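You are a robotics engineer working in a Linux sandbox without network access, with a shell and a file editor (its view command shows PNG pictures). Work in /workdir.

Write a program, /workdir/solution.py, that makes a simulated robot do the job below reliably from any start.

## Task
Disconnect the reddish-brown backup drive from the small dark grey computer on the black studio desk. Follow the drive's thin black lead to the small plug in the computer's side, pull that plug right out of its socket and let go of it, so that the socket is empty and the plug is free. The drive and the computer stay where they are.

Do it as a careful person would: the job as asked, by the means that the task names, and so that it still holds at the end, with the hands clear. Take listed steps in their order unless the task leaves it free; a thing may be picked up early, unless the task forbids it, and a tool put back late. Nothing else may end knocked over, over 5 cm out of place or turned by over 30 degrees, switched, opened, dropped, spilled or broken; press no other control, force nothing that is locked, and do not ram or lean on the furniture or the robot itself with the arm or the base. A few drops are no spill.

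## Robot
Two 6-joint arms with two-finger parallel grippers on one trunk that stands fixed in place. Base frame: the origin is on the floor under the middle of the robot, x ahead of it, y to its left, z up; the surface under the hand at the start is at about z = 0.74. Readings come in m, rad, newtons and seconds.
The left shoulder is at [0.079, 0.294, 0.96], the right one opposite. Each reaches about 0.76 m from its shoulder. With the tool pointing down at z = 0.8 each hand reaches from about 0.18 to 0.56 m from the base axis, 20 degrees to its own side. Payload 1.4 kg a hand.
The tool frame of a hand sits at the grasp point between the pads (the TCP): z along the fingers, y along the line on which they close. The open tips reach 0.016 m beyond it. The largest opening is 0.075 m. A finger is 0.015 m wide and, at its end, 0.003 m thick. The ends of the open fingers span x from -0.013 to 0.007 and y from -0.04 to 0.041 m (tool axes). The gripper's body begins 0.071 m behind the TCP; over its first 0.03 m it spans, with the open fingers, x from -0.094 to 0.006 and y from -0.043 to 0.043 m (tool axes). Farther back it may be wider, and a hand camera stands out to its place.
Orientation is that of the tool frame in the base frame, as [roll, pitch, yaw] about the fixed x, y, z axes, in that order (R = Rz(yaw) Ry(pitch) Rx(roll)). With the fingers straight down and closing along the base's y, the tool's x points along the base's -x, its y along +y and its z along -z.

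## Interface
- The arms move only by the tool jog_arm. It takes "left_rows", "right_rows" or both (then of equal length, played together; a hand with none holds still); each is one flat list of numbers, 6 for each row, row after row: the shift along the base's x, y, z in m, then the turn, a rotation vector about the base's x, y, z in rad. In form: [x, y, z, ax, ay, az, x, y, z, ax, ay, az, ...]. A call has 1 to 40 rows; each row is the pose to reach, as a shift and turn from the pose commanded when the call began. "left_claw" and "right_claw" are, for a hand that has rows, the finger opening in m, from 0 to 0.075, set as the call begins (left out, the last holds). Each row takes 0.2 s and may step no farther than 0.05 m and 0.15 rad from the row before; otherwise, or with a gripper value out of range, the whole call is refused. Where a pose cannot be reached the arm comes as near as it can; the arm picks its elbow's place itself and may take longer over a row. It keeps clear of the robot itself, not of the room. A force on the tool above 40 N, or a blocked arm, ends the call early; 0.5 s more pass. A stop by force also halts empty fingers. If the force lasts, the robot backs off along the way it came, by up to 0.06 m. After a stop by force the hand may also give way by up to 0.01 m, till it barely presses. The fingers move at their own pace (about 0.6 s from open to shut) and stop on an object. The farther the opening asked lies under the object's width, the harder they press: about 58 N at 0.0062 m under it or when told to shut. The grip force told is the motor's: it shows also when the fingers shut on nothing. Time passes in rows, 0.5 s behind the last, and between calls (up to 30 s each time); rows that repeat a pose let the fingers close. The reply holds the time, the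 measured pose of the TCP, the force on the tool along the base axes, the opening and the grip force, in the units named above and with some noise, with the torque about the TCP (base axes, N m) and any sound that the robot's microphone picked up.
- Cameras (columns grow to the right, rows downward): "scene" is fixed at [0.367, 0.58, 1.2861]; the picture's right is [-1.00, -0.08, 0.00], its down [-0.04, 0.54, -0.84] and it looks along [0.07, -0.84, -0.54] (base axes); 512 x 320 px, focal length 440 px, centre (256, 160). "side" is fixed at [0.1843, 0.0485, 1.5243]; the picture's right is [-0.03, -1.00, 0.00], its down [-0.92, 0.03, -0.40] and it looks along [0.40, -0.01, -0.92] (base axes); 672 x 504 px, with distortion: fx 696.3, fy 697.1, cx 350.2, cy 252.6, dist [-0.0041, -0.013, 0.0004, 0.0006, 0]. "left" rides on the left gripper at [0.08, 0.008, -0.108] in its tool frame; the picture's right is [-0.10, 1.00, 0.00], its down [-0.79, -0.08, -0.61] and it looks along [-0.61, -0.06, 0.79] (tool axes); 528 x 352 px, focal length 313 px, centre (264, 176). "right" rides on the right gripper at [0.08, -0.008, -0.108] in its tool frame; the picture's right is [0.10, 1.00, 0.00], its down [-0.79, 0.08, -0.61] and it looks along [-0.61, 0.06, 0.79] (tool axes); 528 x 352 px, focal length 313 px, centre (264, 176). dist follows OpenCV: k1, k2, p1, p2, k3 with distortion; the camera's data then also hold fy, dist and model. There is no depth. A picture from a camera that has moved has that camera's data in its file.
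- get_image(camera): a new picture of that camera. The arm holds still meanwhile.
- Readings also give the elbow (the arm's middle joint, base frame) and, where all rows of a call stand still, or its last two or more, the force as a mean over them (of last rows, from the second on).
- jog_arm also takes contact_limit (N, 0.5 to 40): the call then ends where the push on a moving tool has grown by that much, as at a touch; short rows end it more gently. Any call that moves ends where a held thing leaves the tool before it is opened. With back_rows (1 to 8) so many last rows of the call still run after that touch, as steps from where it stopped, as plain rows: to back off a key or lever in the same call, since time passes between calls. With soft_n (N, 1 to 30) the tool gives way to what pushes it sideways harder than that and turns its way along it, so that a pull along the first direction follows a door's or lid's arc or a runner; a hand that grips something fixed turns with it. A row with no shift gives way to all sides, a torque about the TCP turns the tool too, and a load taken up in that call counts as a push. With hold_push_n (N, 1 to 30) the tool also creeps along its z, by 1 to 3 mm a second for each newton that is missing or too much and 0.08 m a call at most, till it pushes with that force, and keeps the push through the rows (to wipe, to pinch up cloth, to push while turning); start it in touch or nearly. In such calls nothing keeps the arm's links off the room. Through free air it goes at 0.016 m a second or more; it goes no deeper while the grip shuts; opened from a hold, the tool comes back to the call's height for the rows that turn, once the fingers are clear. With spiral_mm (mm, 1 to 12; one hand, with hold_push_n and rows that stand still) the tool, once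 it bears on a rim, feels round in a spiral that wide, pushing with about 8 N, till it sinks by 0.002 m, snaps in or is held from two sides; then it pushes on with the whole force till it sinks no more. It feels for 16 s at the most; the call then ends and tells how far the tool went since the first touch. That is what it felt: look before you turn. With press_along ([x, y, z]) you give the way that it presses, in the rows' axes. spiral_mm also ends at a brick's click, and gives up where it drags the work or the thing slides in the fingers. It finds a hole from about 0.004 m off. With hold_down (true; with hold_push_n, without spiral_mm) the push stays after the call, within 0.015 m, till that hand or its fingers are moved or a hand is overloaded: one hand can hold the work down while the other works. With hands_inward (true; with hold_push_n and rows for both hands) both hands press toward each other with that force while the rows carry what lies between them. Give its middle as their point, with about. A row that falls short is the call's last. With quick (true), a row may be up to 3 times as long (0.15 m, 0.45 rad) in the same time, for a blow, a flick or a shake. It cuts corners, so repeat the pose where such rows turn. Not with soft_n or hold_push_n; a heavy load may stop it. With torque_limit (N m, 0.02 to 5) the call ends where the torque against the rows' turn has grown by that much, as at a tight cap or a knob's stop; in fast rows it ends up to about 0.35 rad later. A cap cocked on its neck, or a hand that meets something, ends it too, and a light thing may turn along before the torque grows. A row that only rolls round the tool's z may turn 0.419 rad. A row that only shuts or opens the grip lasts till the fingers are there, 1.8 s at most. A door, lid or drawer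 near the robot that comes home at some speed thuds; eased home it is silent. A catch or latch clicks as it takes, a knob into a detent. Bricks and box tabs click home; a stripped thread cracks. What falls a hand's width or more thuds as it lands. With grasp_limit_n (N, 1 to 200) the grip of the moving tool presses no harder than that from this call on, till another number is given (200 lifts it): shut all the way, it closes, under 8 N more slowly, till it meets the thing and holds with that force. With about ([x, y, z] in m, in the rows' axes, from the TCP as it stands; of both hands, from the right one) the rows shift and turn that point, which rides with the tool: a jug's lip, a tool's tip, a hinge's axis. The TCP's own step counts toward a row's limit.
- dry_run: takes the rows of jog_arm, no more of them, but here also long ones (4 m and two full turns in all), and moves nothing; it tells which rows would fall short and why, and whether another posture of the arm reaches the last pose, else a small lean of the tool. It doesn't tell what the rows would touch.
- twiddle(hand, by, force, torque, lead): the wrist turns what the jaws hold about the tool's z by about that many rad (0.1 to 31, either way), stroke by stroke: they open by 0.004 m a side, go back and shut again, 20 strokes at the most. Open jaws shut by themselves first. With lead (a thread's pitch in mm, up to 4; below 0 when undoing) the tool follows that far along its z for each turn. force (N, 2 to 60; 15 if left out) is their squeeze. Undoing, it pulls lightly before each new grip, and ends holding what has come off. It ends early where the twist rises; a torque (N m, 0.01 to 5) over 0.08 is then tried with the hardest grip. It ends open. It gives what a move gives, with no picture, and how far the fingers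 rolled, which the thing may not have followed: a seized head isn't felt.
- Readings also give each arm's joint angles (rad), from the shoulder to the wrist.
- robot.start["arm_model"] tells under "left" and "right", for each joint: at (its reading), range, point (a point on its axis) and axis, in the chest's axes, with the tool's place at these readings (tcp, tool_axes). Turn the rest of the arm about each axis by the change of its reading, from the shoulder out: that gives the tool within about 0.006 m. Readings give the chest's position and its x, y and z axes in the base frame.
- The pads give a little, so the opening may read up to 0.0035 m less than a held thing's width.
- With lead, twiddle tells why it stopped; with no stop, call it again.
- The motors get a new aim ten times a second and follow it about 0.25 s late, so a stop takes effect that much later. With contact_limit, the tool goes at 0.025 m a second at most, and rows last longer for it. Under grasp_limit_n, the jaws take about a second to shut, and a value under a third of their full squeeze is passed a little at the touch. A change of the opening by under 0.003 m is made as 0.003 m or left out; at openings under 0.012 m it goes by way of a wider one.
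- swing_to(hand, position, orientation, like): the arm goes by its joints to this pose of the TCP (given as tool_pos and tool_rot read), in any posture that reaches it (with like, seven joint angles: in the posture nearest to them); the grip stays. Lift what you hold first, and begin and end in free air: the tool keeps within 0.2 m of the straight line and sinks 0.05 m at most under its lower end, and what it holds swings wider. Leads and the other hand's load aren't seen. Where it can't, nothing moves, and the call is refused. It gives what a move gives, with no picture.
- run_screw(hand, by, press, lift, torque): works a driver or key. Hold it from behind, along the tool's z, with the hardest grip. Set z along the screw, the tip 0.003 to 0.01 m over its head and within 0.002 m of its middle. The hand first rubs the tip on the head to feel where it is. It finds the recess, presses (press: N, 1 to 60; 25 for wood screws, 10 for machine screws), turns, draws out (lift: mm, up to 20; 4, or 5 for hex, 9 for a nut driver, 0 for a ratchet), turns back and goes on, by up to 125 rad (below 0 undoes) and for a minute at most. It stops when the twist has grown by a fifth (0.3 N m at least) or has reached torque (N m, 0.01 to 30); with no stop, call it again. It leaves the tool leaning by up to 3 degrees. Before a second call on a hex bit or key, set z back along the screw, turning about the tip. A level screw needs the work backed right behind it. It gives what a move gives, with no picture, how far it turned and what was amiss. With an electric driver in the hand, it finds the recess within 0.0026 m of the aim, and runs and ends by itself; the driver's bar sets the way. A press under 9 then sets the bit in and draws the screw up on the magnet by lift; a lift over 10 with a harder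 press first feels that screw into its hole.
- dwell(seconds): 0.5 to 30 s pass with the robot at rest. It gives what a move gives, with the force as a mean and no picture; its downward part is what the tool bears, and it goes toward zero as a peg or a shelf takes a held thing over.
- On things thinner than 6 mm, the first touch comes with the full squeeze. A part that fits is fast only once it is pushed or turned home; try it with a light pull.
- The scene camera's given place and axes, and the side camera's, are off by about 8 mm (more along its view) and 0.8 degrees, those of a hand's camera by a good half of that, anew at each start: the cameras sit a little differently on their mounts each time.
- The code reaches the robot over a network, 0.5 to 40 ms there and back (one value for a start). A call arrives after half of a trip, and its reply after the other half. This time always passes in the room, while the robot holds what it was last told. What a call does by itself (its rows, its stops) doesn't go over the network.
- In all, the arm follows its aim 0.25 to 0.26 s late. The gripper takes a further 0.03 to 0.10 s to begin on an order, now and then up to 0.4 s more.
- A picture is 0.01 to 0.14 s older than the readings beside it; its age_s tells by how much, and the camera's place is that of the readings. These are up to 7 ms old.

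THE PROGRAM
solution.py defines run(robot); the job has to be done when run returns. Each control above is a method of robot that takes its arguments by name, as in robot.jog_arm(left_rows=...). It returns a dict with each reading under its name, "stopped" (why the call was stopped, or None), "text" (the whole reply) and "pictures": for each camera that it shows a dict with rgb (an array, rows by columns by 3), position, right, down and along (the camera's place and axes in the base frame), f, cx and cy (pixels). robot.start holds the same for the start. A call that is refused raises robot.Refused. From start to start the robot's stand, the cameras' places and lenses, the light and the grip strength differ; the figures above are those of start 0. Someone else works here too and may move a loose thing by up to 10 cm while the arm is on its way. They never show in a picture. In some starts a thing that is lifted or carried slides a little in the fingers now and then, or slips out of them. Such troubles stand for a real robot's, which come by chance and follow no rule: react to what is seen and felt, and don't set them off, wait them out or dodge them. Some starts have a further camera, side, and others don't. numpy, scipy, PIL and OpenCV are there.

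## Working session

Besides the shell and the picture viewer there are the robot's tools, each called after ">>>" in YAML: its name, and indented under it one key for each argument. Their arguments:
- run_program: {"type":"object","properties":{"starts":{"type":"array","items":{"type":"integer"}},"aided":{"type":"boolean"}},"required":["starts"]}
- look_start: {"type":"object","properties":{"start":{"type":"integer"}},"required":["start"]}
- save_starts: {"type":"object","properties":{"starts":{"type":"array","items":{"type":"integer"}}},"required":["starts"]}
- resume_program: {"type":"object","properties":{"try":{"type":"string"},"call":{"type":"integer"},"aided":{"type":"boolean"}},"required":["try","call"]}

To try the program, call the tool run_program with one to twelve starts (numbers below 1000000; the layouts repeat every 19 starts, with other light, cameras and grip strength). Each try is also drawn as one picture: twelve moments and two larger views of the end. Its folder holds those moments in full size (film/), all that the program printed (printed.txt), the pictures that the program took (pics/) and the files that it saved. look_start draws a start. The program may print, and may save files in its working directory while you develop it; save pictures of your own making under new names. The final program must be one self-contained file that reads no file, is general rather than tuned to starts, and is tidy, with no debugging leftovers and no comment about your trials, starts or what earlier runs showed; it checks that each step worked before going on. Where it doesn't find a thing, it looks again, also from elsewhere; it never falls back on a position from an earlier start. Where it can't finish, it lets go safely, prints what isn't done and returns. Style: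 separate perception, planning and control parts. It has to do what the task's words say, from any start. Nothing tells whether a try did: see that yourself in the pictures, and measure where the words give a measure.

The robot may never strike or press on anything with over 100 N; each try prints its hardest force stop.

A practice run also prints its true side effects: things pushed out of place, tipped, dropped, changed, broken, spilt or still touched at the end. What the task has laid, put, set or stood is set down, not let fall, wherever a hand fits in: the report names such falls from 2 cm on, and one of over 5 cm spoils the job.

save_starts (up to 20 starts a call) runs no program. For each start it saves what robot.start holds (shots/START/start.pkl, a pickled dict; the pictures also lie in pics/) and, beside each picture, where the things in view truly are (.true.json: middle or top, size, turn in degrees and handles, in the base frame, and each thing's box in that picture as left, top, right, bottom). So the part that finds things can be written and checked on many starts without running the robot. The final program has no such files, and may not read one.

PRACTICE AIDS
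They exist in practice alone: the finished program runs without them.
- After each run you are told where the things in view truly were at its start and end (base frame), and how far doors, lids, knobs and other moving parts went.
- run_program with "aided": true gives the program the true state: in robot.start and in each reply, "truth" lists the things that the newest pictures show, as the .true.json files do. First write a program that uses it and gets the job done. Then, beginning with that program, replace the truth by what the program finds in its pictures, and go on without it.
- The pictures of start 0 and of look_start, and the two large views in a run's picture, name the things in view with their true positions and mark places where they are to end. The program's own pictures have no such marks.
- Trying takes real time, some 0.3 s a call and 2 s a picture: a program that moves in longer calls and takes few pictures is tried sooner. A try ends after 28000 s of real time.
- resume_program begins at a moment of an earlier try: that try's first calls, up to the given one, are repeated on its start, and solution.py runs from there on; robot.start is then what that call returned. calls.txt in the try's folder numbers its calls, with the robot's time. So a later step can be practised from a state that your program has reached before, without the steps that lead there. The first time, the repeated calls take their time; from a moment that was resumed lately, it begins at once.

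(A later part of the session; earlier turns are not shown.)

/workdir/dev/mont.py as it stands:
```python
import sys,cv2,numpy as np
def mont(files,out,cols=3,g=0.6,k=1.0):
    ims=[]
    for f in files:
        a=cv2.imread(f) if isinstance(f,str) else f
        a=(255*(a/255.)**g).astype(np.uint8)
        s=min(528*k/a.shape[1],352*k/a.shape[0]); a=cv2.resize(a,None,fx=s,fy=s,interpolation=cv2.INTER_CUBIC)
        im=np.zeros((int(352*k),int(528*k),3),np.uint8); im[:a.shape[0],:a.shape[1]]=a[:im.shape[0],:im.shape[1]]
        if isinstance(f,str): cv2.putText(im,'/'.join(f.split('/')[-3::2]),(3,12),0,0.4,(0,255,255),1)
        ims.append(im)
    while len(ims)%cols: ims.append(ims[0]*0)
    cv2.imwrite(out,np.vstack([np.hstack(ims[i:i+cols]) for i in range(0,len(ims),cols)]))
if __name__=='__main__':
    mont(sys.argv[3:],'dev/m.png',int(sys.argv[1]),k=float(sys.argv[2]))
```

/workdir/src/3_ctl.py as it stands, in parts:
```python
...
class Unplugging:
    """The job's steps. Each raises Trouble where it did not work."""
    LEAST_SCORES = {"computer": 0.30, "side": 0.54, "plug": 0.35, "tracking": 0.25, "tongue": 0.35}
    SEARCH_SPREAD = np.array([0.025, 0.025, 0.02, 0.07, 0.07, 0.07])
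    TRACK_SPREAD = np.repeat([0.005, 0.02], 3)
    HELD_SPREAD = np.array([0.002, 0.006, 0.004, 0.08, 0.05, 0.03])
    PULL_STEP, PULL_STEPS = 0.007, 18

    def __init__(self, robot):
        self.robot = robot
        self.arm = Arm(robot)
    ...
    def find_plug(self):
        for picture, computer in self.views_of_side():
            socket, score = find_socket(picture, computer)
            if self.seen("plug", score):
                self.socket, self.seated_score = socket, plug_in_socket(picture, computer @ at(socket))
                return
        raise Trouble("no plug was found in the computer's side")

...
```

```bash
cd /workdir
for s in 37 15 16 17 18 19; do echo -n "$s: "; grep -E 'SCORE|plug_in' runs/011_start$s/out.txt | sed 's/SCORE//; s/plug_in_socket/in/; s/tracking/t/' | tr -s ' \n' ' '; echo; done; sed -n '/== pull/,/== let_go/p' runs/011_start19/out.txt | grep jog | cut -c1-150;  python3 dev/mont.py 3 0.9 $(for s in 37 15 16 17 18 19; do ls runs/011_start$s/pics/*left.png | tail -1; done)
```

```text
37:  computer 0.26 computer 0.53 side 0.68 plug 0.52 in 0.49 t 0.61 t 0.46 t 0.42 tongue 0.57 side 0.69 in 0.1 
15:  computer 0.5 side 0.39 side 0.64 plug 0.6 in 0.54 t 0.66 t 0.46 t 0.38 tongue 0.55 side 0.72 in 0.04 
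16:  computer 0.56 side 0.7 plug 0.56 in 0.5 t 0.6 t 0.45 t 0.4 t 0.36 tongue 0.72 side 0.69 in -0.01 
17:  computer 0.56 side 0.72 plug 0.6 in 0.56 t 0.63 t 0.46 t 0.42 t 0.39 computer 0.55 side 0.7 plug 0.59 in 0.52 t 0.64 t 0.47 t 0.37 tongue 0.54 side 0.72 in 0.08 
18:  computer 0.54 side 0.7 plug 0.61 in 0.56 t 0.63 t 0.44 t 0.4 computer 0.54 side 0.71 in -0.05 
19:  computer 0.5 side 0.69 plug 0.45 in 0.38 t 0.55 t 0.43 t 0.36 t 0.35 t 0.34 tongue 0.55 tongue 0.55 tongue 0.55 tongue 0.55 tongue 0.56 tongue 0.56 side 0.69 in -0.03 
   jog [-0.  7.  0.] 27.1 hand [-34.3  24.1  51.3] lean 35 close [ 0.  -0.2] strain [-0.4  6.5 -0.1] F [4.1, -4.5, -0.1] op 0.0151 j5,7 0.581 1.92
   jog [-0.  7.  0.] 28.2 hand [-34.1  25.3  51.1] lean 35 close [ 0.3 -0.5] strain [-0.7 12.3  0.1] F [6.1, -6.3, 0.0] op 0.0151 j5,7 0.571 1.915
   jog [-0.  7.  0.] 29.3 hand [-33.9  25.9  51.2] lean 36 close [ 0.3 -0.8] strain [-0.9 18.7  0. ] F [8.7, -9.1, -0.7] op 0.0151 j5,7 0.564 1.911
   jog [-0.  7.  0.] 30.4 hand [-34.   26.5  51.2] lean 36 close [ 0.5 -0.9] strain [-0.9 25.1  0. ] F [6.9, -11.4, -0.5] op 0.0151 j5,7 0.557 1.906
   jog [-0.  7.  0.] 31.5 hand [-22.5  52.4  66.2] lean 37 close [-0.  -3.2] strain [-12.2   6.1 -15. ] F [6.1, -2.1, -0.8] op 0.0151 j5,7 0.571 1.848
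   jog [-0.  7.  0.] 33.0 hand [-25.1  52.9  66.5] lean 37 close [ 1.1 -3.2] strain [ -9.7  12.6 -15.3] F [5.4, -5.2, 0.1] op 0.0149 j5,7 0.574 1.827
   jog [-0.  7.  0.] 34.5 hand [-24.8  56.6  68.7] lean 38 close [ 1.3 -3.7] strain [-10.   15.9 -17.5] F [5.2, -3.9, 0.4] op 0.0149 j5,7 0.578 1.812
   jog [-0.  7.  0.] 36.0 hand [-23.6  61.2  71.8] lean 38 close [ 1.5 -4.3] strain [-11.3  18.3 -20.6] F [5.1, -5.5, 0.8] op 0.0149 j5,7 0.579 1.794
   jog [-0.  7.  0.] 37.5 hand [-23.6  64.9  74. ] lean 39 close [ 2.  -4.8] strain [-11.2  21.6 -22.8] F [5.0, -5.6, 0.2] op 0.0149 j5,7 0.581 1.775
   jog [-0.  7.  0.] 39.0 hand [-23.3  69.1  76.6] lean 40 close [ 2.3 -5.2] strain [-11.6  24.4 -25.4] F [5.7, -6.6, 1.4] op 0.0149 j5,7 0.586 1.756
   jog [ 40.  -39.3 -29.2] 43.7 hand [ 9.5 48.  40.7] lean 25 close [11.1 -2.9] strain [ -4.5   6.  -18.7] F [-11.1, 1.6, 3.0] op 0.0149 j5,7 1.138 1.
```

View /workdir/dev/m.png

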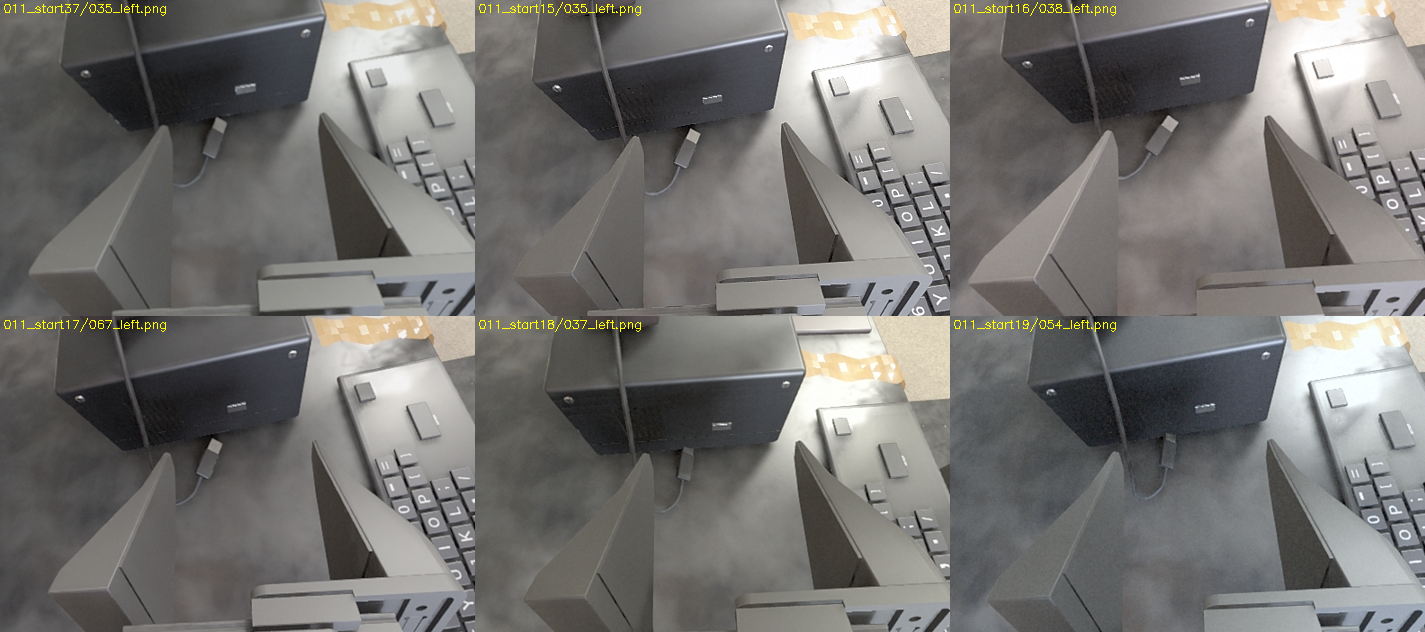

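```bash
cd /workdir; ls; cat dev/build.sh; wc -l src/*; cat src/0_head.py src/1_perc.py
```

```text
dev
pics
runs
shots
solution.py
src
start0
#!/bin/bash
cd /workdir; cat src/[0-9]_*.py $( for a in "$@"; do echo dev/$a.py; done ) > solution.py; python3 -m py_compile solution.py && rm -rf __pycache__; wc -l solution.py
   72 src/0_head.py
  288 src/1_perc.py
   83 src/2_plan.py
  251 src/3_ctl.py
  694 total
"""Pull the backup drive's plug out of the computer's side and leave it on the desk.

Perception  fits edge models of the drive, the computer, the plug and the fingers to pictures.
Planning    turns what was found into tool poses that the left arm can reach.
Control     moves the arm, checks every step and tries again where one did not work.

Lengths are in metres, angles in radians and forces in newtons.
"""
from dataclasses import dataclass

import cv2
import numpy as np
from scipy.optimize import least_squares
from scipy.spatial.transform import Rotation

DESK_Z = 0.74
COMPUTER_SIZE = np.array([0.200, 0.230, 0.115])
DRIVE_SIZE = np.array([0.060, 0.170, 0.115])
PLUG_SIZE = np.array([0.016, 0.030, 0.008])
BEZEL_DEPTH = 0.002
TONGUE_LENGTH = 0.012


class Trouble(Exception):
    """A step did not work."""


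@dataclass
class Pose:
    """A rigid transform. Both parts may carry a leading batch axis."""
    rot: np.ndarray
    pos: np.ndarray

    def __matmul__(self, other):
        return Pose(self.rot @ other.rot, (self.rot @ other.pos[..., None])[..., 0] + self.pos)

    def __getitem__(self, index):
        return Pose(self.rot[index], self.pos[index])

    def inverse(self):
        return Pose(self.rot.T, -self.rot.T @ self.pos)

    def apply(self, points):
        return points @ np.swapaxes(self.rot, -1, -2) + self.pos[..., None, :]

    def step_to(self, other):
        """Shift and rotation vector, in the parent's axes, that lead to the other pose."""
        return np.r_[other.pos - self.pos, Rotation.from_matrix(other.rot @ self.rot.T).as_rotvec()]

    def stepped(self, step):
        return Pose(turn(step[..., 3:]) @ self.rot, self.pos + step[..., :3])


def turn(rotation_vector):
    return Rotation.from_rotvec(rotation_vector).as_matrix()


def at(position):
    """The unturned pose at a position, or one for each of several."""
    position = np.asarray(position, float)
    return Pose(np.broadcast_to(np.eye(3), position.shape + (3,)), position)


def grid(*axes):
    return np.stack(np.meshgrid(*axes, indexing="ij"), -1).reshape(-1, len(axes))


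def tool_pose(readings):
    return Pose(Rotation.from_euler("xyz", readings["left_tool_rot"]).as_matrix(),
                np.array(readings["left_tool_pos"], float))



# ======================================================================================
# Perception
#
# The computer's frame lies at the foot of the middle of its socket side: x runs along
# that side, y points out of it and z up. The socket's frame has the same axes.
# ======================================================================================

SIDE_MIDDLE = COMPUTER_SIZE * (0, 0, 0.7)


class Picture:
    """A camera picture, with maps of its edges, bright spots and reddish-brown parts."""

    def __init__(self, data):
        axes = np.array([data["right"], data["down"], data["along"]], float).T
        self.camera = Pose(Rotation.from_matrix(axes).as_matrix(), np.array(data["position"], float))
        self.focal = np.array([data["f"], data.get("fy", data["f"])])
        self.centre = np.array([data["cx"], data["cy"]]) - 0.5
        self.radial = np.array(data.get("dist", [0.0, 0.0]))[:2]
        self.rgb = np.asarray(data["rgb"], np.float32)
        self.light = np.log(self.rgb.mean(axis=2) + 12)
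        self.shown = np.ones(self.light.shape, np.float32)
        self.maps = {}

    def project(self, points):
        """Pixels of points given in the camera's frame."""
        flat = points[..., :2] / np.maximum(points[..., 2:], 0.01)
        if self.radial.any():
            r2 = np.minimum((flat ** 2).sum(axis=-1, keepdims=True), 1.0)
            flat = flat * (1 + self.radial[0] * r2 + self.radial[1] * r2 ** 2)
        return (flat * self.focal + self.centre).astype(np.float32)

    def hide(self, points):
        """Leave out the part of the picture that these points (camera frame) enclose."""
        outline = cv2.convexHull(np.round(self.project(points)).astype(np.int32))
        cv2.fillConvexPoly(self.shown, outline, 0)
        cv2.polylines(self.shown, [outline], True, 0, 7)
        self.maps.clear()

    def edges(self, blur):
        """Edge direction as a double-angle vector, its length saturating above the grain."""
        if "edges" not in self.maps:
            smooth = blurred(self.light, 0.9)
            gx, gy = (cv2.Sobel(smooth, cv2.CV_32F, *order) for order in ((1, 0), (0, 1)))
            power = gx ** 2 + gy ** 2
            scale = self.shown / (power + 6 * np.median(power) + 1e-4)
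            self.maps["edges"] = np.dstack([(gx ** 2 - gy ** 2) * scale, 2 * gx * gy * scale])
        if ("edges", blur) not in self.maps:
            self.maps["edges", blur] = blurred(self.maps["edges"], blur)
        return self.maps["edges", blur]

    def spots(self, radius, blur):
        """How much each pixel looks like the middle of a bright spot of that radius."""
        key = ("spots", radius, blur)
        if key not in self.maps:
            smooth = blurred(self.light, radius)
            xx, yy, xy = (cv2.Sobel(smooth, cv2.CV_32F, *order) / 4 for order in ((2, 0), (0, 2), (1, 1)))
            peak = np.maximum(-(xx + yy) / 2 - np.hypot((xx - yy) / 2, xy), 0) * radius ** 2
            reach = 2 * int(blur) - 1
            peak = self.shown * peak / (peak + 0.08)
            self.maps[key] = blurred(cv2.dilate(peak, np.ones((max(reach, 1),) * 2)), blur)
        return self.maps[key]

    def reddish(self):
        """0 to 1: red over green without the yellow of wood or carpet, the colour cast removed."""
        colour = np.log(blurred(self.rgb, 1.5) + 6)
        dark = self.light < np.percentile(self.light, 60)
        red, blue = (colour[..., k] - colour[..., 1] for k in (0, 2))
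        red, blue = red - np.median(red[dark]), blue - np.median(blue[dark])
        return np.clip((np.minimum(red, red + 1.5 * blue) - 0.04) / 0.07, 0, 1).astype(np.float32)


def blurred(image, sigma):
    return cv2.GaussianBlur(image, (0, 0), sigma)


def sample(image, pixels):
    return cv2.remap(image, pixels, None, cv2.INTER_LINEAR, borderMode=cv2.BORDER_CONSTANT)


class Shape:
    """An edge model: weighted points on straight edges, and bright screw heads."""
    SCREW_RADIUS = 0.0022

    def __init__(self, edges, screws=(), screw_weight=0.0):
        """Each edge is (start, end, number of points, weight)."""
        self.edges, self.screw_weight = list(edges), screw_weight
        self.screws = np.array(screws, float).reshape(-1, 3)
        points, ways, weights = [], [], []
        for start, end, count, weight in self.edges:
            span = np.subtract(end, start)
            points.append(start + span * (np.arange(count)[:, None] + 0.5) / count)
            ways.append(np.tile(span / np.linalg.norm(span), (count, 1)))
            weights.append(np.full(count, weight / count))
        self.points, self.ways, self.weights = (np.concatenate(v) for v in (points, ways, weights))

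    def joined(self, other, offset):
        moved = [(start + offset, end + offset, count, weight) for start, end, count, weight in other.edges]
        return Shape(self.edges + moved, self.screws, self.screw_weight)

    def score(self, picture, poses, blur):
        """How well the shape fits the picture at each of these poses (camera frame), at most 1."""
        parts = [self._score(picture, poses[k:k + 4000], blur) for k in range(0, len(poses.pos), 4000)]
        return np.concatenate(parts) / (self.weights.sum() + self.screw_weight * len(self.screws))

    def _score(self, picture, poses, blur):
        pixels = picture.project(poses.apply(self.points))
        dx, dy = np.moveaxis(picture.project(poses.apply(self.points + 0.002 * self.ways)) - pixels, -1, 0)
        seen = sample(picture.edges(blur), pixels)
        match = (seen[..., 0] * (dy ** 2 - dx ** 2) - seen[..., 1] * 2 * dx * dy) / (dx ** 2 + dy ** 2 + 1e-3)
        total = match @ self.weights
        for screw in np.moveaxis(poses.apply(self.screws), 1, 0):
            radius = np.clip(picture.focal[0] * self.SCREW_RADIUS / np.median(screw[:, 2]), 1.5, 8)
            spots = picture.spots(round(2 * radius) / 2, blur)
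            total += self.screw_weight * sample(spots, picture.project(screw)[:, None])[:, 0]
        return total


def computer_shape():
    """The socket side's outline (the case stands on feet), its two screws and the top's side edges."""
    half, foot, top = COMPUTER_SIZE[0] / 2 - 0.0005, 0.0053, COMPUTER_SIZE[2] - 0.001
    edges = [((-half, -0.001, top), (half, -0.001, top), 30, 3.0),
             ((-half, -0.001, foot), (half, -0.001, foot), 24, 1.5)]
    for x in (-half, half):
        edges += [((x, -0.001, foot + 0.003), (x, -0.001, top - 0.004), 14, 1.5),
                  ((x, -0.005, top), (x, -COMPUTER_SIZE[1] / 2, top), 14, 1.0)]
    return Shape(edges, [(x, 0.001, 0.1064) for x in (-0.085, 0.085)], screw_weight=2.0)


def body_edges():
    """The outline of the seated plug's top face, in the socket's frame."""
    half, rear, top = PLUG_SIZE * (0.45, 1, 0.5) + (0, BEZEL_DEPTH + 0.0008, 0)
    sides = [((x, 2 * BEZEL_DEPTH, top), (x, rear, top), 10, 1.5) for x in (-half, half)]
    return sides + [((-half, rear, top), (half, rear, top), 6, 1.0)]


def seated_plug_shape():
    """The plug's body and the top of the socket's bezel."""
    half, top = 0.45 * PLUG_SIZE[0], PLUG_SIZE[2] / 2 + 0.001
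    return Shape(body_edges() + [((-half, 0.0, top), (half, 0.0, top), 8, 1.0)])


def free_plug_shape():
    """The plug's body and its metal tongue, which shows once it is out."""
    half, top, root, tip = 0.006, 0.0023, BEZEL_DEPTH, BEZEL_DEPTH - TONGUE_LENGTH
    tongue = [((x, tip, top), (x, root, top), 6, 1.0) for x in (-half, half)]
    tongue += [((-half, y, z), (half, y, z), 6, 1.5) for y, z in ((tip, top), (root, PLUG_SIZE[2] / 2))]
    return Shape(body_edges() + tongue)


def finger_corners(opening):
    """For each finger, the corners that the hand camera sees, in the tool's frame."""
    corners = 0.001 * np.array([
        (5.6, -0.2, 13.8), (6.2, 2.1, 13.9), (6.1, 7.4, -13.9), (6.1, 23.0, -51.7), (5.4, -0.3, 4.6),
        (6.3, 4.0, -60.1), (-6.6, 0.1, 15.7), (-32.4, 0.4, -17.8), (5.2, 3.1, -55.6), (-6.3, 3.4, -55.8)])
    return [(corners + (0, opening / 2, 0)) * (1, side, 1) for side in (-1, 1)]


def finger_shape(opening):
    edges = ((0, 1, 3, 0.7), (1, 2, 10, 1.0), (2, 3, 14, 1.0), (4, 5, 14, 1.0),
             (0, 6, 5, 0.7), (6, 7, 12, 1.0), (8, 9, 6, 0.5))
    return Shape((corners[a], corners[b], count, weight)
                 for corners in finger_corners(opening) for a, b, count, weight in edges)


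def fit(picture, shape, guess, pivot, spread, seeds=6000):
    """The pose (camera frame) near the guess at which the shape fits best, and its score.

    The shape is shifted, and turned about the pivot, by about spread (six standard
    deviations in the camera's axes). The best random poses then climb on ever sharper maps.
    """
    rng = np.random.default_rng(0)
    about = guess @ at(pivot)
    size = np.sqrt(((shape.points - pivot) ** 2).sum(axis=1).mean())
    pixel = about.pos[2] / picture.focal[0]
    stride = pixel * np.array([1, 1, about.pos[2] / size, 2 / size, 2 / size, 1 / size])

    def poses(steps):
        return about.stepped(steps) @ at(-pivot)

    def merit(steps, blur):
        return shape.score(picture, poses(steps), blur) - 0.004 * ((steps / spread) ** 2).sum(axis=1)

    steps = rng.normal(size=(seeds, 6)) * spread
    for blur, keep, rounds in ((4.0, 40, 5), (2.0, 10, 6), (1.0, 3, 10)):
        steps = steps[np.argsort(-merit(steps, blur))[:keep]]
        for k in range(rounds):
            reach = np.minimum(stride * blur * 0.78 ** k, spread / 2)
            tries = steps[:, None] + rng.normal(size=(keep, 1000 // keep, 6)) * reach
            tries[:, 0] = steps
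            steps = tries[np.arange(keep), merit(tries.reshape(-1, 6), blur).reshape(keep, -1).argmax(axis=1)]
    best = poses(steps[[merit(steps, 1.0).argmax()]])
    return best[0], float(shape.score(picture, best, 1.0)[0])


def level_poses(places, height):
    """Upright poses at that height for rows of (x, y, yaw)."""
    return Pose(turn(places[:, 2:] * (0, 0, 1)), np.c_[places[:, :2], np.full(len(places), height)])


def find_drive(pictures):
    """Where (x, y) a reddish-brown box of the drive's size stands at the computer's height."""
    places = grid(np.arange(0.25, 0.85, 0.015), np.arange(-0.55, 0.35, 0.015), np.radians([-30, -15, 0, 15, 30]))
    poses = level_poses(places, DESK_Z + COMPUTER_SIZE[2] + DRIVE_SIZE[2] / 2)
    body = grid([-0.35, 0.35], [-0.42, -0.14, 0.14, 0.42], [-0.4, 0, 0.4]) * DRIVE_SIZE
    total = np.zeros(len(places))
    for picture in pictures:
        pixels = picture.project((picture.camera.inverse() @ poses).apply(body))
        total += sample(picture.reddish(), pixels).mean(axis=1)
    return places[total.argmax(), :2]


def fit_computer(picture, drive):
    """The pose (base frame) of the computer that carries the drive, and its score."""
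    shape = computer_shape()
    offsets = grid(np.arange(-0.10, 0.101, 0.007), np.arange(0.05, 0.201, 0.007), np.radians(np.arange(-40, 41, 4)))
    poses = level_poses(offsets + np.r_[drive, 0], DESK_Z)
    seen = picture.camera.inverse() @ poses
    guess = seen[shape.score(picture, seen, 2.0).argmax()]
    pose, score = fit(picture, shape, guess, SIDE_MIDDLE, np.array([0.006, 0.006, 0.012, 0.02, 0.02, 0.02]), 1000)
    return picture.camera @ pose, score


def find_computer(pictures):
    """The computer's upright pose by the camera that shows it best, the drive's place on it, and the score."""
    drive = find_drive(pictures)
    pose, score = max((fit_computer(picture, drive) for picture in pictures), key=lambda found: found[1])
    yaw = np.arctan2(pose.rot[1, 0], pose.rot[0, 0])
    computer = level_poses(np.array([[*pose.pos[:2], yaw]]), DESK_Z)[0]
    return computer, (drive - computer.pos[:2]) @ computer.rot[:2, :2], score


def find_socket(picture, computer):
    """The place on the computer (its pose in the camera's frame) with a plug in it, and its score."""
    places = grid(np.arange(-0.085, 0.085, 0.001), [0.0], np.arange(0.012, 0.100, 0.001))
    scores = seated_plug_shape().score(picture, computer @ at(places), 1.0)
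    return places[scores.argmax()], float(scores.max())


def plug_in_socket(picture, socket):
    """The score of a plug that is wholly or partly in the socket (its pose in the camera's frame)."""
    play = np.arange(-0.002, 0.0021, 0.001)
    places = grid(play, np.arange(0.0, TONGUE_LENGTH + 0.001, 0.001), play)
    return float(Shape(body_edges()).score(picture, socket @ at(places), 1.0).max())


class HandCamera:
    """The left hand's camera. Every picture of the fingers refines where the tool sits in it."""
    MOUNT_SPREAD = np.repeat([0.004, 0.012], 3)
    FINGERS_SEEN = 0.4

    def __init__(self, start):
        self.tool = self.stated = Picture(start["pictures"]["left"]).camera.inverse() @ tool_pose(start)
        self.corrections = []

    def take_in(self, data, opening):
        """The picture with the fingers left out."""
        picture = Picture(data)
        tool, score = fit(picture, finger_shape(opening), self.stated, np.zeros(3), self.MOUNT_SPREAD)
        if score > self.FINGERS_SEEN:
            self.corrections.append(self.stated.step_to(tool))
            self.tool = self.stated.stepped(np.median(self.corrections, axis=0))
        for corners in finger_corners(opening):
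            picture.hide(self.tool.apply(corners))
        return picture


@dataclass
class Bearing:
    """Ties the arm's readings, which are some millimetres and degrees off, to the computer."""
    computer: Pose
    tool_error: Pose

    @classmethod
    def from_sighting(cls, computer_axes, reading, hand):
        """From the true tool pose in the computer's frame and the reading that goes with it."""
        return cls(Pose(computer_axes, reading.pos - computer_axes @ hand.pos),
                   Pose(reading.rot.T @ computer_axes @ hand.rot, np.zeros(3)))

    def hand(self, reading):
        """The true tool pose in the computer's frame."""
        return self.computer.inverse() @ reading @ self.tool_error

    def reading(self, hand):
        return self.computer @ hand @ self.tool_error.inverse()
```

```bash
cd /workdir; cat src/2_plan.py src/3_ctl.py
```

```text
# ======================================================================================
# Planning
#
# Hand poses are given in the computer's frame. The fingers close along its socket side
# and lean towards it, which keeps the hand camera above the plug and clear of the drive.
# ======================================================================================

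REST = Pose(turn((0, np.pi, 0)), np.array([0.27, 0.21, 0.98]))
WIDE_OPENING = 0.075
NARROW_OPENING = 0.036
FINGER_DROP = 0.017
DESK_CLEARANCE = 0.005


def hand_pose(position, lean_degrees, yaw_degrees=0.0):
    fingers_down = np.array([[0.0, -1, 0], [-1, 0, 0], [0, 0, -1]])
    lean, yaw = np.radians([lean_degrees, yaw_degrees])
    return Pose(turn((0, 0, yaw)) @ turn((-lean, 0, 0)) @ fingers_down, np.asarray(position, float))


def viewpoints():
    """Poses from which the hand camera sees the whole socket side, the best first."""
    return [hand_pose((-0.03, 0.105, 0.150), 60, -6), hand_pose((0.01, 0.120, 0.145), 62, -6),
            hand_pose((-0.06, 0.095, 0.165), 54, 4)]


def approach_poses(socket):
    return [hand_pose(socket + (0, 0.062, 0.070), 45), hand_pose(socket + (0, 0.037, 0.034), 38)]


def grasp_pose(socket):
    """Fingertips on the plug's narrow sides, short of the case and only just below the plug."""
    return hand_pose(socket + (0, BEZEL_DEPTH + 0.7 * PLUG_SIZE[1], 0.008), 35)


def set_down_pose(socket, drive):
    """Just over the desk, close to the case and towards the drive, where the lead has the most slack."""
    side = np.sign(drive[0] - socket[0])
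    return hand_pose((socket[0] + 0.04 * side, 0.054, FINGER_DROP + DESK_CLEARANCE), 24, -12 * side)


def shift_along(frame, shift):
    """The step (base axes) for a shift that is given in the frame's axes."""
    return np.r_[frame.rot @ shift, np.zeros(3)]


def rows_for(step, pace):
    """Rows for jog_arm: an even straight move of at most pace a row, and a pause."""
    count = int(np.ceil(max(np.linalg.norm(step[:3]) / pace, np.linalg.norm(step[3:]) / (4 * pace), 1)))
    shares = np.r_[np.arange(1, count + 1) / count, 1.0]
    return (shares[:, None] * step).ravel().tolist()


class Kinematics:
    """The left arm's joint chain."""
    LIMIT_MARGIN = 0.06

    def __init__(self, start):
        model = start["arm_model"]["left"]
        limits = np.array(model["range"])
        self.moving = limits[:, 1] > limits[:, 0]
        self.limits = (limits[self.moving] + (self.LIMIT_MARGIN, -self.LIMIT_MARGIN)).T
        self.zero, self.points, self.axes = (np.array(model[key])[self.moving] for key in ("at", "point", "axis"))
        self.chest = Pose(np.array(start["chest axes"]).T, np.array(start["chest position"]))
        self.tool = Pose(np.array(model["tool_axes"]).T, np.array(model["tcp"]))

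    def pose(self, angles):
        pose = self.chest
        for point, rot in zip(self.points, turn(self.axes * (angles - self.zero)[:, None])):
            pose = pose @ Pose(rot, point - rot @ point)
        return pose @ self.tool

    def reachable(self, goal, joints):
        """The goal, turned as little as keeps every joint off its limits."""
        weights = np.repeat([1.0, 0.02], 3)
        angles = least_squares(lambda trial: self.pose(trial).step_to(goal) * weights,
                               np.clip(np.array(joints)[self.moving], *self.limits), bounds=self.limits).x
        nearest = self.pose(angles)
        if np.linalg.norm(nearest.pos - goal.pos) > 0.005:
            raise Trouble("the arm cannot reach that far")
        return Pose(nearest.rot, goal.pos)


# ======================================================================================
# Control
# ======================================================================================

FAST, SLOW, CREEP = 0.03, 0.012, 0.004


class Arm:
    """The left arm. Its joints are soft, so it is steered by its readings.

    strain sums what was commanded but not followed; it grows when something holds the hand back.
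    """
    STRAIN_LIMIT = 0.045

    def __init__(self, robot):
        self.robot, self.readings = robot, robot.start
        self.kinematics = Kinematics(robot.start)
        self.clear_strain()

    @property
    def pose(self):
        return tool_pose(self.readings)

    @property
    def opening(self):
        return self.readings["left_opening"]

    def clear_strain(self):
        self.strain = np.zeros(6)

    def reachable(self, goal):
        return self.kinematics.reachable(goal, self.readings["left_joint angles"])

    def jog(self, step, pace):
        before = self.pose
        self.readings = self.robot.jog_arm(left_rows=rows_for(step, pace))
        if self.readings["stopped"]:
            self.clear_strain()
            raise Trouble(f"the arm was stopped ({self.readings['stopped']})")
        self.strain = self.strain + step - before.step_to(self.pose)

    def reach(self, goal, tolerance, pace):
        """Go through free air to the goal, making up for the joints' friction."""
        goal = self.reachable(goal)
        self.clear_strain()
        for _ in range(6):
            step = self.pose.step_to(goal)
            if np.abs(step[:3]).max() < tolerance and np.linalg.norm(step[3:]) < 0.06:
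                return
            self.jog(step, pace)
            if np.linalg.norm(self.strain[:3]) > self.STRAIN_LIMIT:
                raise Trouble("something holds the hand back")

    def aim_at(self, goal, pace):
        """Command the goal and no more, so that the hand cannot jump past it when a load goes."""
        self.jog(self.pose.step_to(self.reachable(goal)) - self.strain, pace)

    def set_fingers(self, opening):
        self.readings = self.robot.jog_arm(left_rows=[0.0] * 6 * 5, left_claw=opening)


class Unplugging:
    """The job's steps. Each raises Trouble where it did not work."""
    LEAST_SCORES = {"computer": 0.30, "side": 0.54, "plug": 0.35, "tracking": 0.25, "tongue": 0.35}
    SEARCH_SPREAD = np.array([0.025, 0.025, 0.02, 0.07, 0.07, 0.07])
    TRACK_SPREAD = np.repeat([0.005, 0.02], 3)
    HELD_SPREAD = np.array([0.002, 0.006, 0.004, 0.08, 0.05, 0.03])
    PULL_STEP, PULL_STEPS = 0.007, 18

    def __init__(self, robot):
        self.robot = robot
        self.arm = Arm(robot)
        self.camera = HandCamera(robot.start)
        self.fixed_cameras = [name for name in ("scene", "side") if name in robot.start["pictures"]]
        self.strictness = 1.0
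        self.bearing = self.drive = self.socket = self.seated_score = None
        self.close_in = self.has_gripped = False

    @property
    def hand(self):
        return self.bearing.hand(self.arm.pose)

    def go(self, hand, tolerance, pace):
        self.arm.reach(self.bearing.reading(hand), tolerance, pace)

    def shoot(self, camera):
        return self.robot.get_image(camera=camera)["pictures"][camera]

    def look(self):
        return self.camera.take_in(self.shoot("left"), self.arm.opening)

    def seen(self, thing, score):
        return score > self.strictness * self.LEAST_SCORES[thing]

    def take_bearing(self, computer):
        """From the computer's pose in the hand camera's frame."""
        hand = computer.inverse() @ self.camera.tool
        self.bearing = Bearing.from_sighting(self.bearing.computer.rot, self.arm.pose, hand)

    def expected_computer(self):
        return self.camera.tool @ self.hand.inverse()

    def locate(self, shots):
        """Find the drive, and the computer under it, in pictures of the fixed cameras."""
        computer, self.drive, score = find_computer([Picture(shot) for shot in shots])
        if not self.seen("computer", score):
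            raise Trouble("the computer with the drive on it was not found")
        self.bearing = Bearing(computer, at((0, 0, 0)))

    def views_of_side(self):
        """Yield a picture and the computer's pose in it from each viewpoint that shows the socket side."""
        for viewpoint in viewpoints():
            self.go(viewpoint, 0.008, FAST)
            if self.arm.opening < WIDE_OPENING - 0.005:
                self.arm.set_fingers(WIDE_OPENING)
            picture = self.look()
            computer, score = fit(picture, computer_shape(), self.expected_computer(), SIDE_MIDDLE,
                                  self.SEARCH_SPREAD, seeds=20000)
            if self.seen("side", score):
                self.take_bearing(computer)
                yield picture, computer

    def find_plug(self):
        for picture, computer in self.views_of_side():
            socket, score = find_socket(picture, computer)
            if self.seen("plug", score):
                self.socket, self.seated_score = socket, plug_in_socket(picture, computer @ at(socket))
                return
        raise Trouble("no plug was found in the computer's side")

    def socket_is_empty(self):
        for picture, computer in self.views_of_side():
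            return plug_in_socket(picture, computer @ at(self.socket)) < self.seated_score / 2
        raise Trouble("the socket could not be seen")

    def track(self):
        """Take a new bearing from close by."""
        shape = computer_shape().joined(seated_plug_shape(), self.socket)
        for _ in range(2):
            computer, score = fit(self.look(), shape, self.expected_computer(), self.socket, self.TRACK_SPREAD)
            if self.seen("tracking", score):
                self.take_bearing(computer)
                return
        raise Trouble("the plug is no longer where it was seen")

    def approach(self):
        """Bring the open fingers to either side of the plug, looking again on the way."""
        self.arm.set_fingers(NARROW_OPENING)
        self.close_in = True
        for waypoint in approach_poses(self.socket):
            self.go(waypoint, 0.005, SLOW)
            self.track()
        grasp = grasp_pose(self.socket)
        for _ in range(3):
            self.go(grasp, 0.002, SLOW)
            self.track()
            if np.abs(self.hand.pos - grasp.pos).max() < 0.003:
                return
        raise Trouble("the fingers could not be placed at the plug")

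    def check_grip(self):
        if abs(self.arm.opening - PLUG_SIZE[0]) > 0.0045:
            raise Trouble("the plug is not between the fingers")

    def grip(self):
        """Shut the fingers on the plug. Gives its pose in the tool's frame, midway between them."""
        seated = self.hand.inverse() @ at(self.socket)
        self.arm.set_fingers(0.0)
        self.arm.clear_strain()
        self.check_grip()
        self.has_gripped = True
        return Pose(seated.rot, seated.pos * (1, 0, 1))

    def tongue_is_clear(self, held):
        plug, score = fit(self.look(), free_plug_shape(), self.camera.tool @ held, np.zeros(3), self.HELD_SPREAD)
        tip = self.expected_computer().inverse() @ plug @ at((0, BEZEL_DEPTH - TONGUE_LENGTH, 0))
        return self.seen("tongue", score) and tip.pos[1] > BEZEL_DEPTH + 0.005

    def pull(self, held):
        """Pull straight back, a little harder each time, until the plug is seen or felt to be right out."""
        gripped_at = self.hand.pos[1]
        for _ in range(self.PULL_STEPS):
            self.arm.jog(shift_along(self.bearing.computer, (0, self.PULL_STEP, 0)), CREEP)
            self.check_grip()
            travel = self.hand.pos[1] - gripped_at
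            if travel > 1.5 * TONGUE_LENGTH and self.tongue_is_clear(held):
                return
            if travel > PLUG_SIZE[1] + TONGUE_LENGTH:
                return
        raise Trouble("the plug does not come out under a firm pull")

    def set_down(self):
        """Lower the plug to the desk, as far as its lead allows."""
        goal = set_down_pose(self.socket, self.drive)
        self.arm.aim_at(self.bearing.reading(goal), CREEP)
        if self.hand.pos[2] > goal.pos[2] + 0.025:
            raise Trouble("the plug could not be lowered")

    def let_go(self):
        """Open the fingers and lift them off the plug and its lead."""
        self.arm.set_fingers(NARROW_OPENING)
        if self.arm.opening < NARROW_OPENING - 0.008:
            raise Trouble("the fingers did not open")
        height = self.hand.pos[2]
        self.arm.jog(shift_along(self.bearing.computer, (0, 0.015, 0.07)), SLOW)
        if self.hand.pos[2] < height + 0.02:
            raise Trouble("the hand did not come up")
        self.close_in = False

    def withdraw(self):
        """Leave the hand empty and clear of everything, also of the fixed cameras' view."""
        if self.close_in:
            self.arm.jog(-self.arm.strain, SLOW)
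            self.let_go()
        self.arm.reach(REST, 0.02, FAST)

    def attempt(self, number):
        """Do the job, or what is left of it. Later attempts look anew and accept fainter sightings."""
        self.strictness = max(1.0 - 0.15 * number, 0.7)
        self.locate([self.shoot(name) if number else self.robot.start["pictures"][name]
                     for name in self.fixed_cameras])
        if self.has_gripped and self.socket_is_empty():
            return
        self.find_plug()
        self.approach()
        self.pull(self.grip())
        self.set_down()
        self.let_go()
        if not self.socket_is_empty():
            raise Trouble("the plug is still in its socket")


def succeeded(robot, step, *arguments):
    try:
        step(*arguments)
    except (Trouble, robot.Refused) as trouble:
        print(f"Trouble: {trouble}.")
        return False
    return True


def run(robot):
    job = Unplugging(robot)
    for number in range(5):
        unplugged = succeeded(robot, job.attempt, number)
        clear = any(succeeded(robot, job.withdraw) for _ in range(3))
        if unplugged or not clear:
            break
    print("The socket is empty and the plug is free." if unplugged else "Not done: the plug was not seen to be out.")
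    if not clear:
        print("Not done: the hand could not be moved clear.")
```

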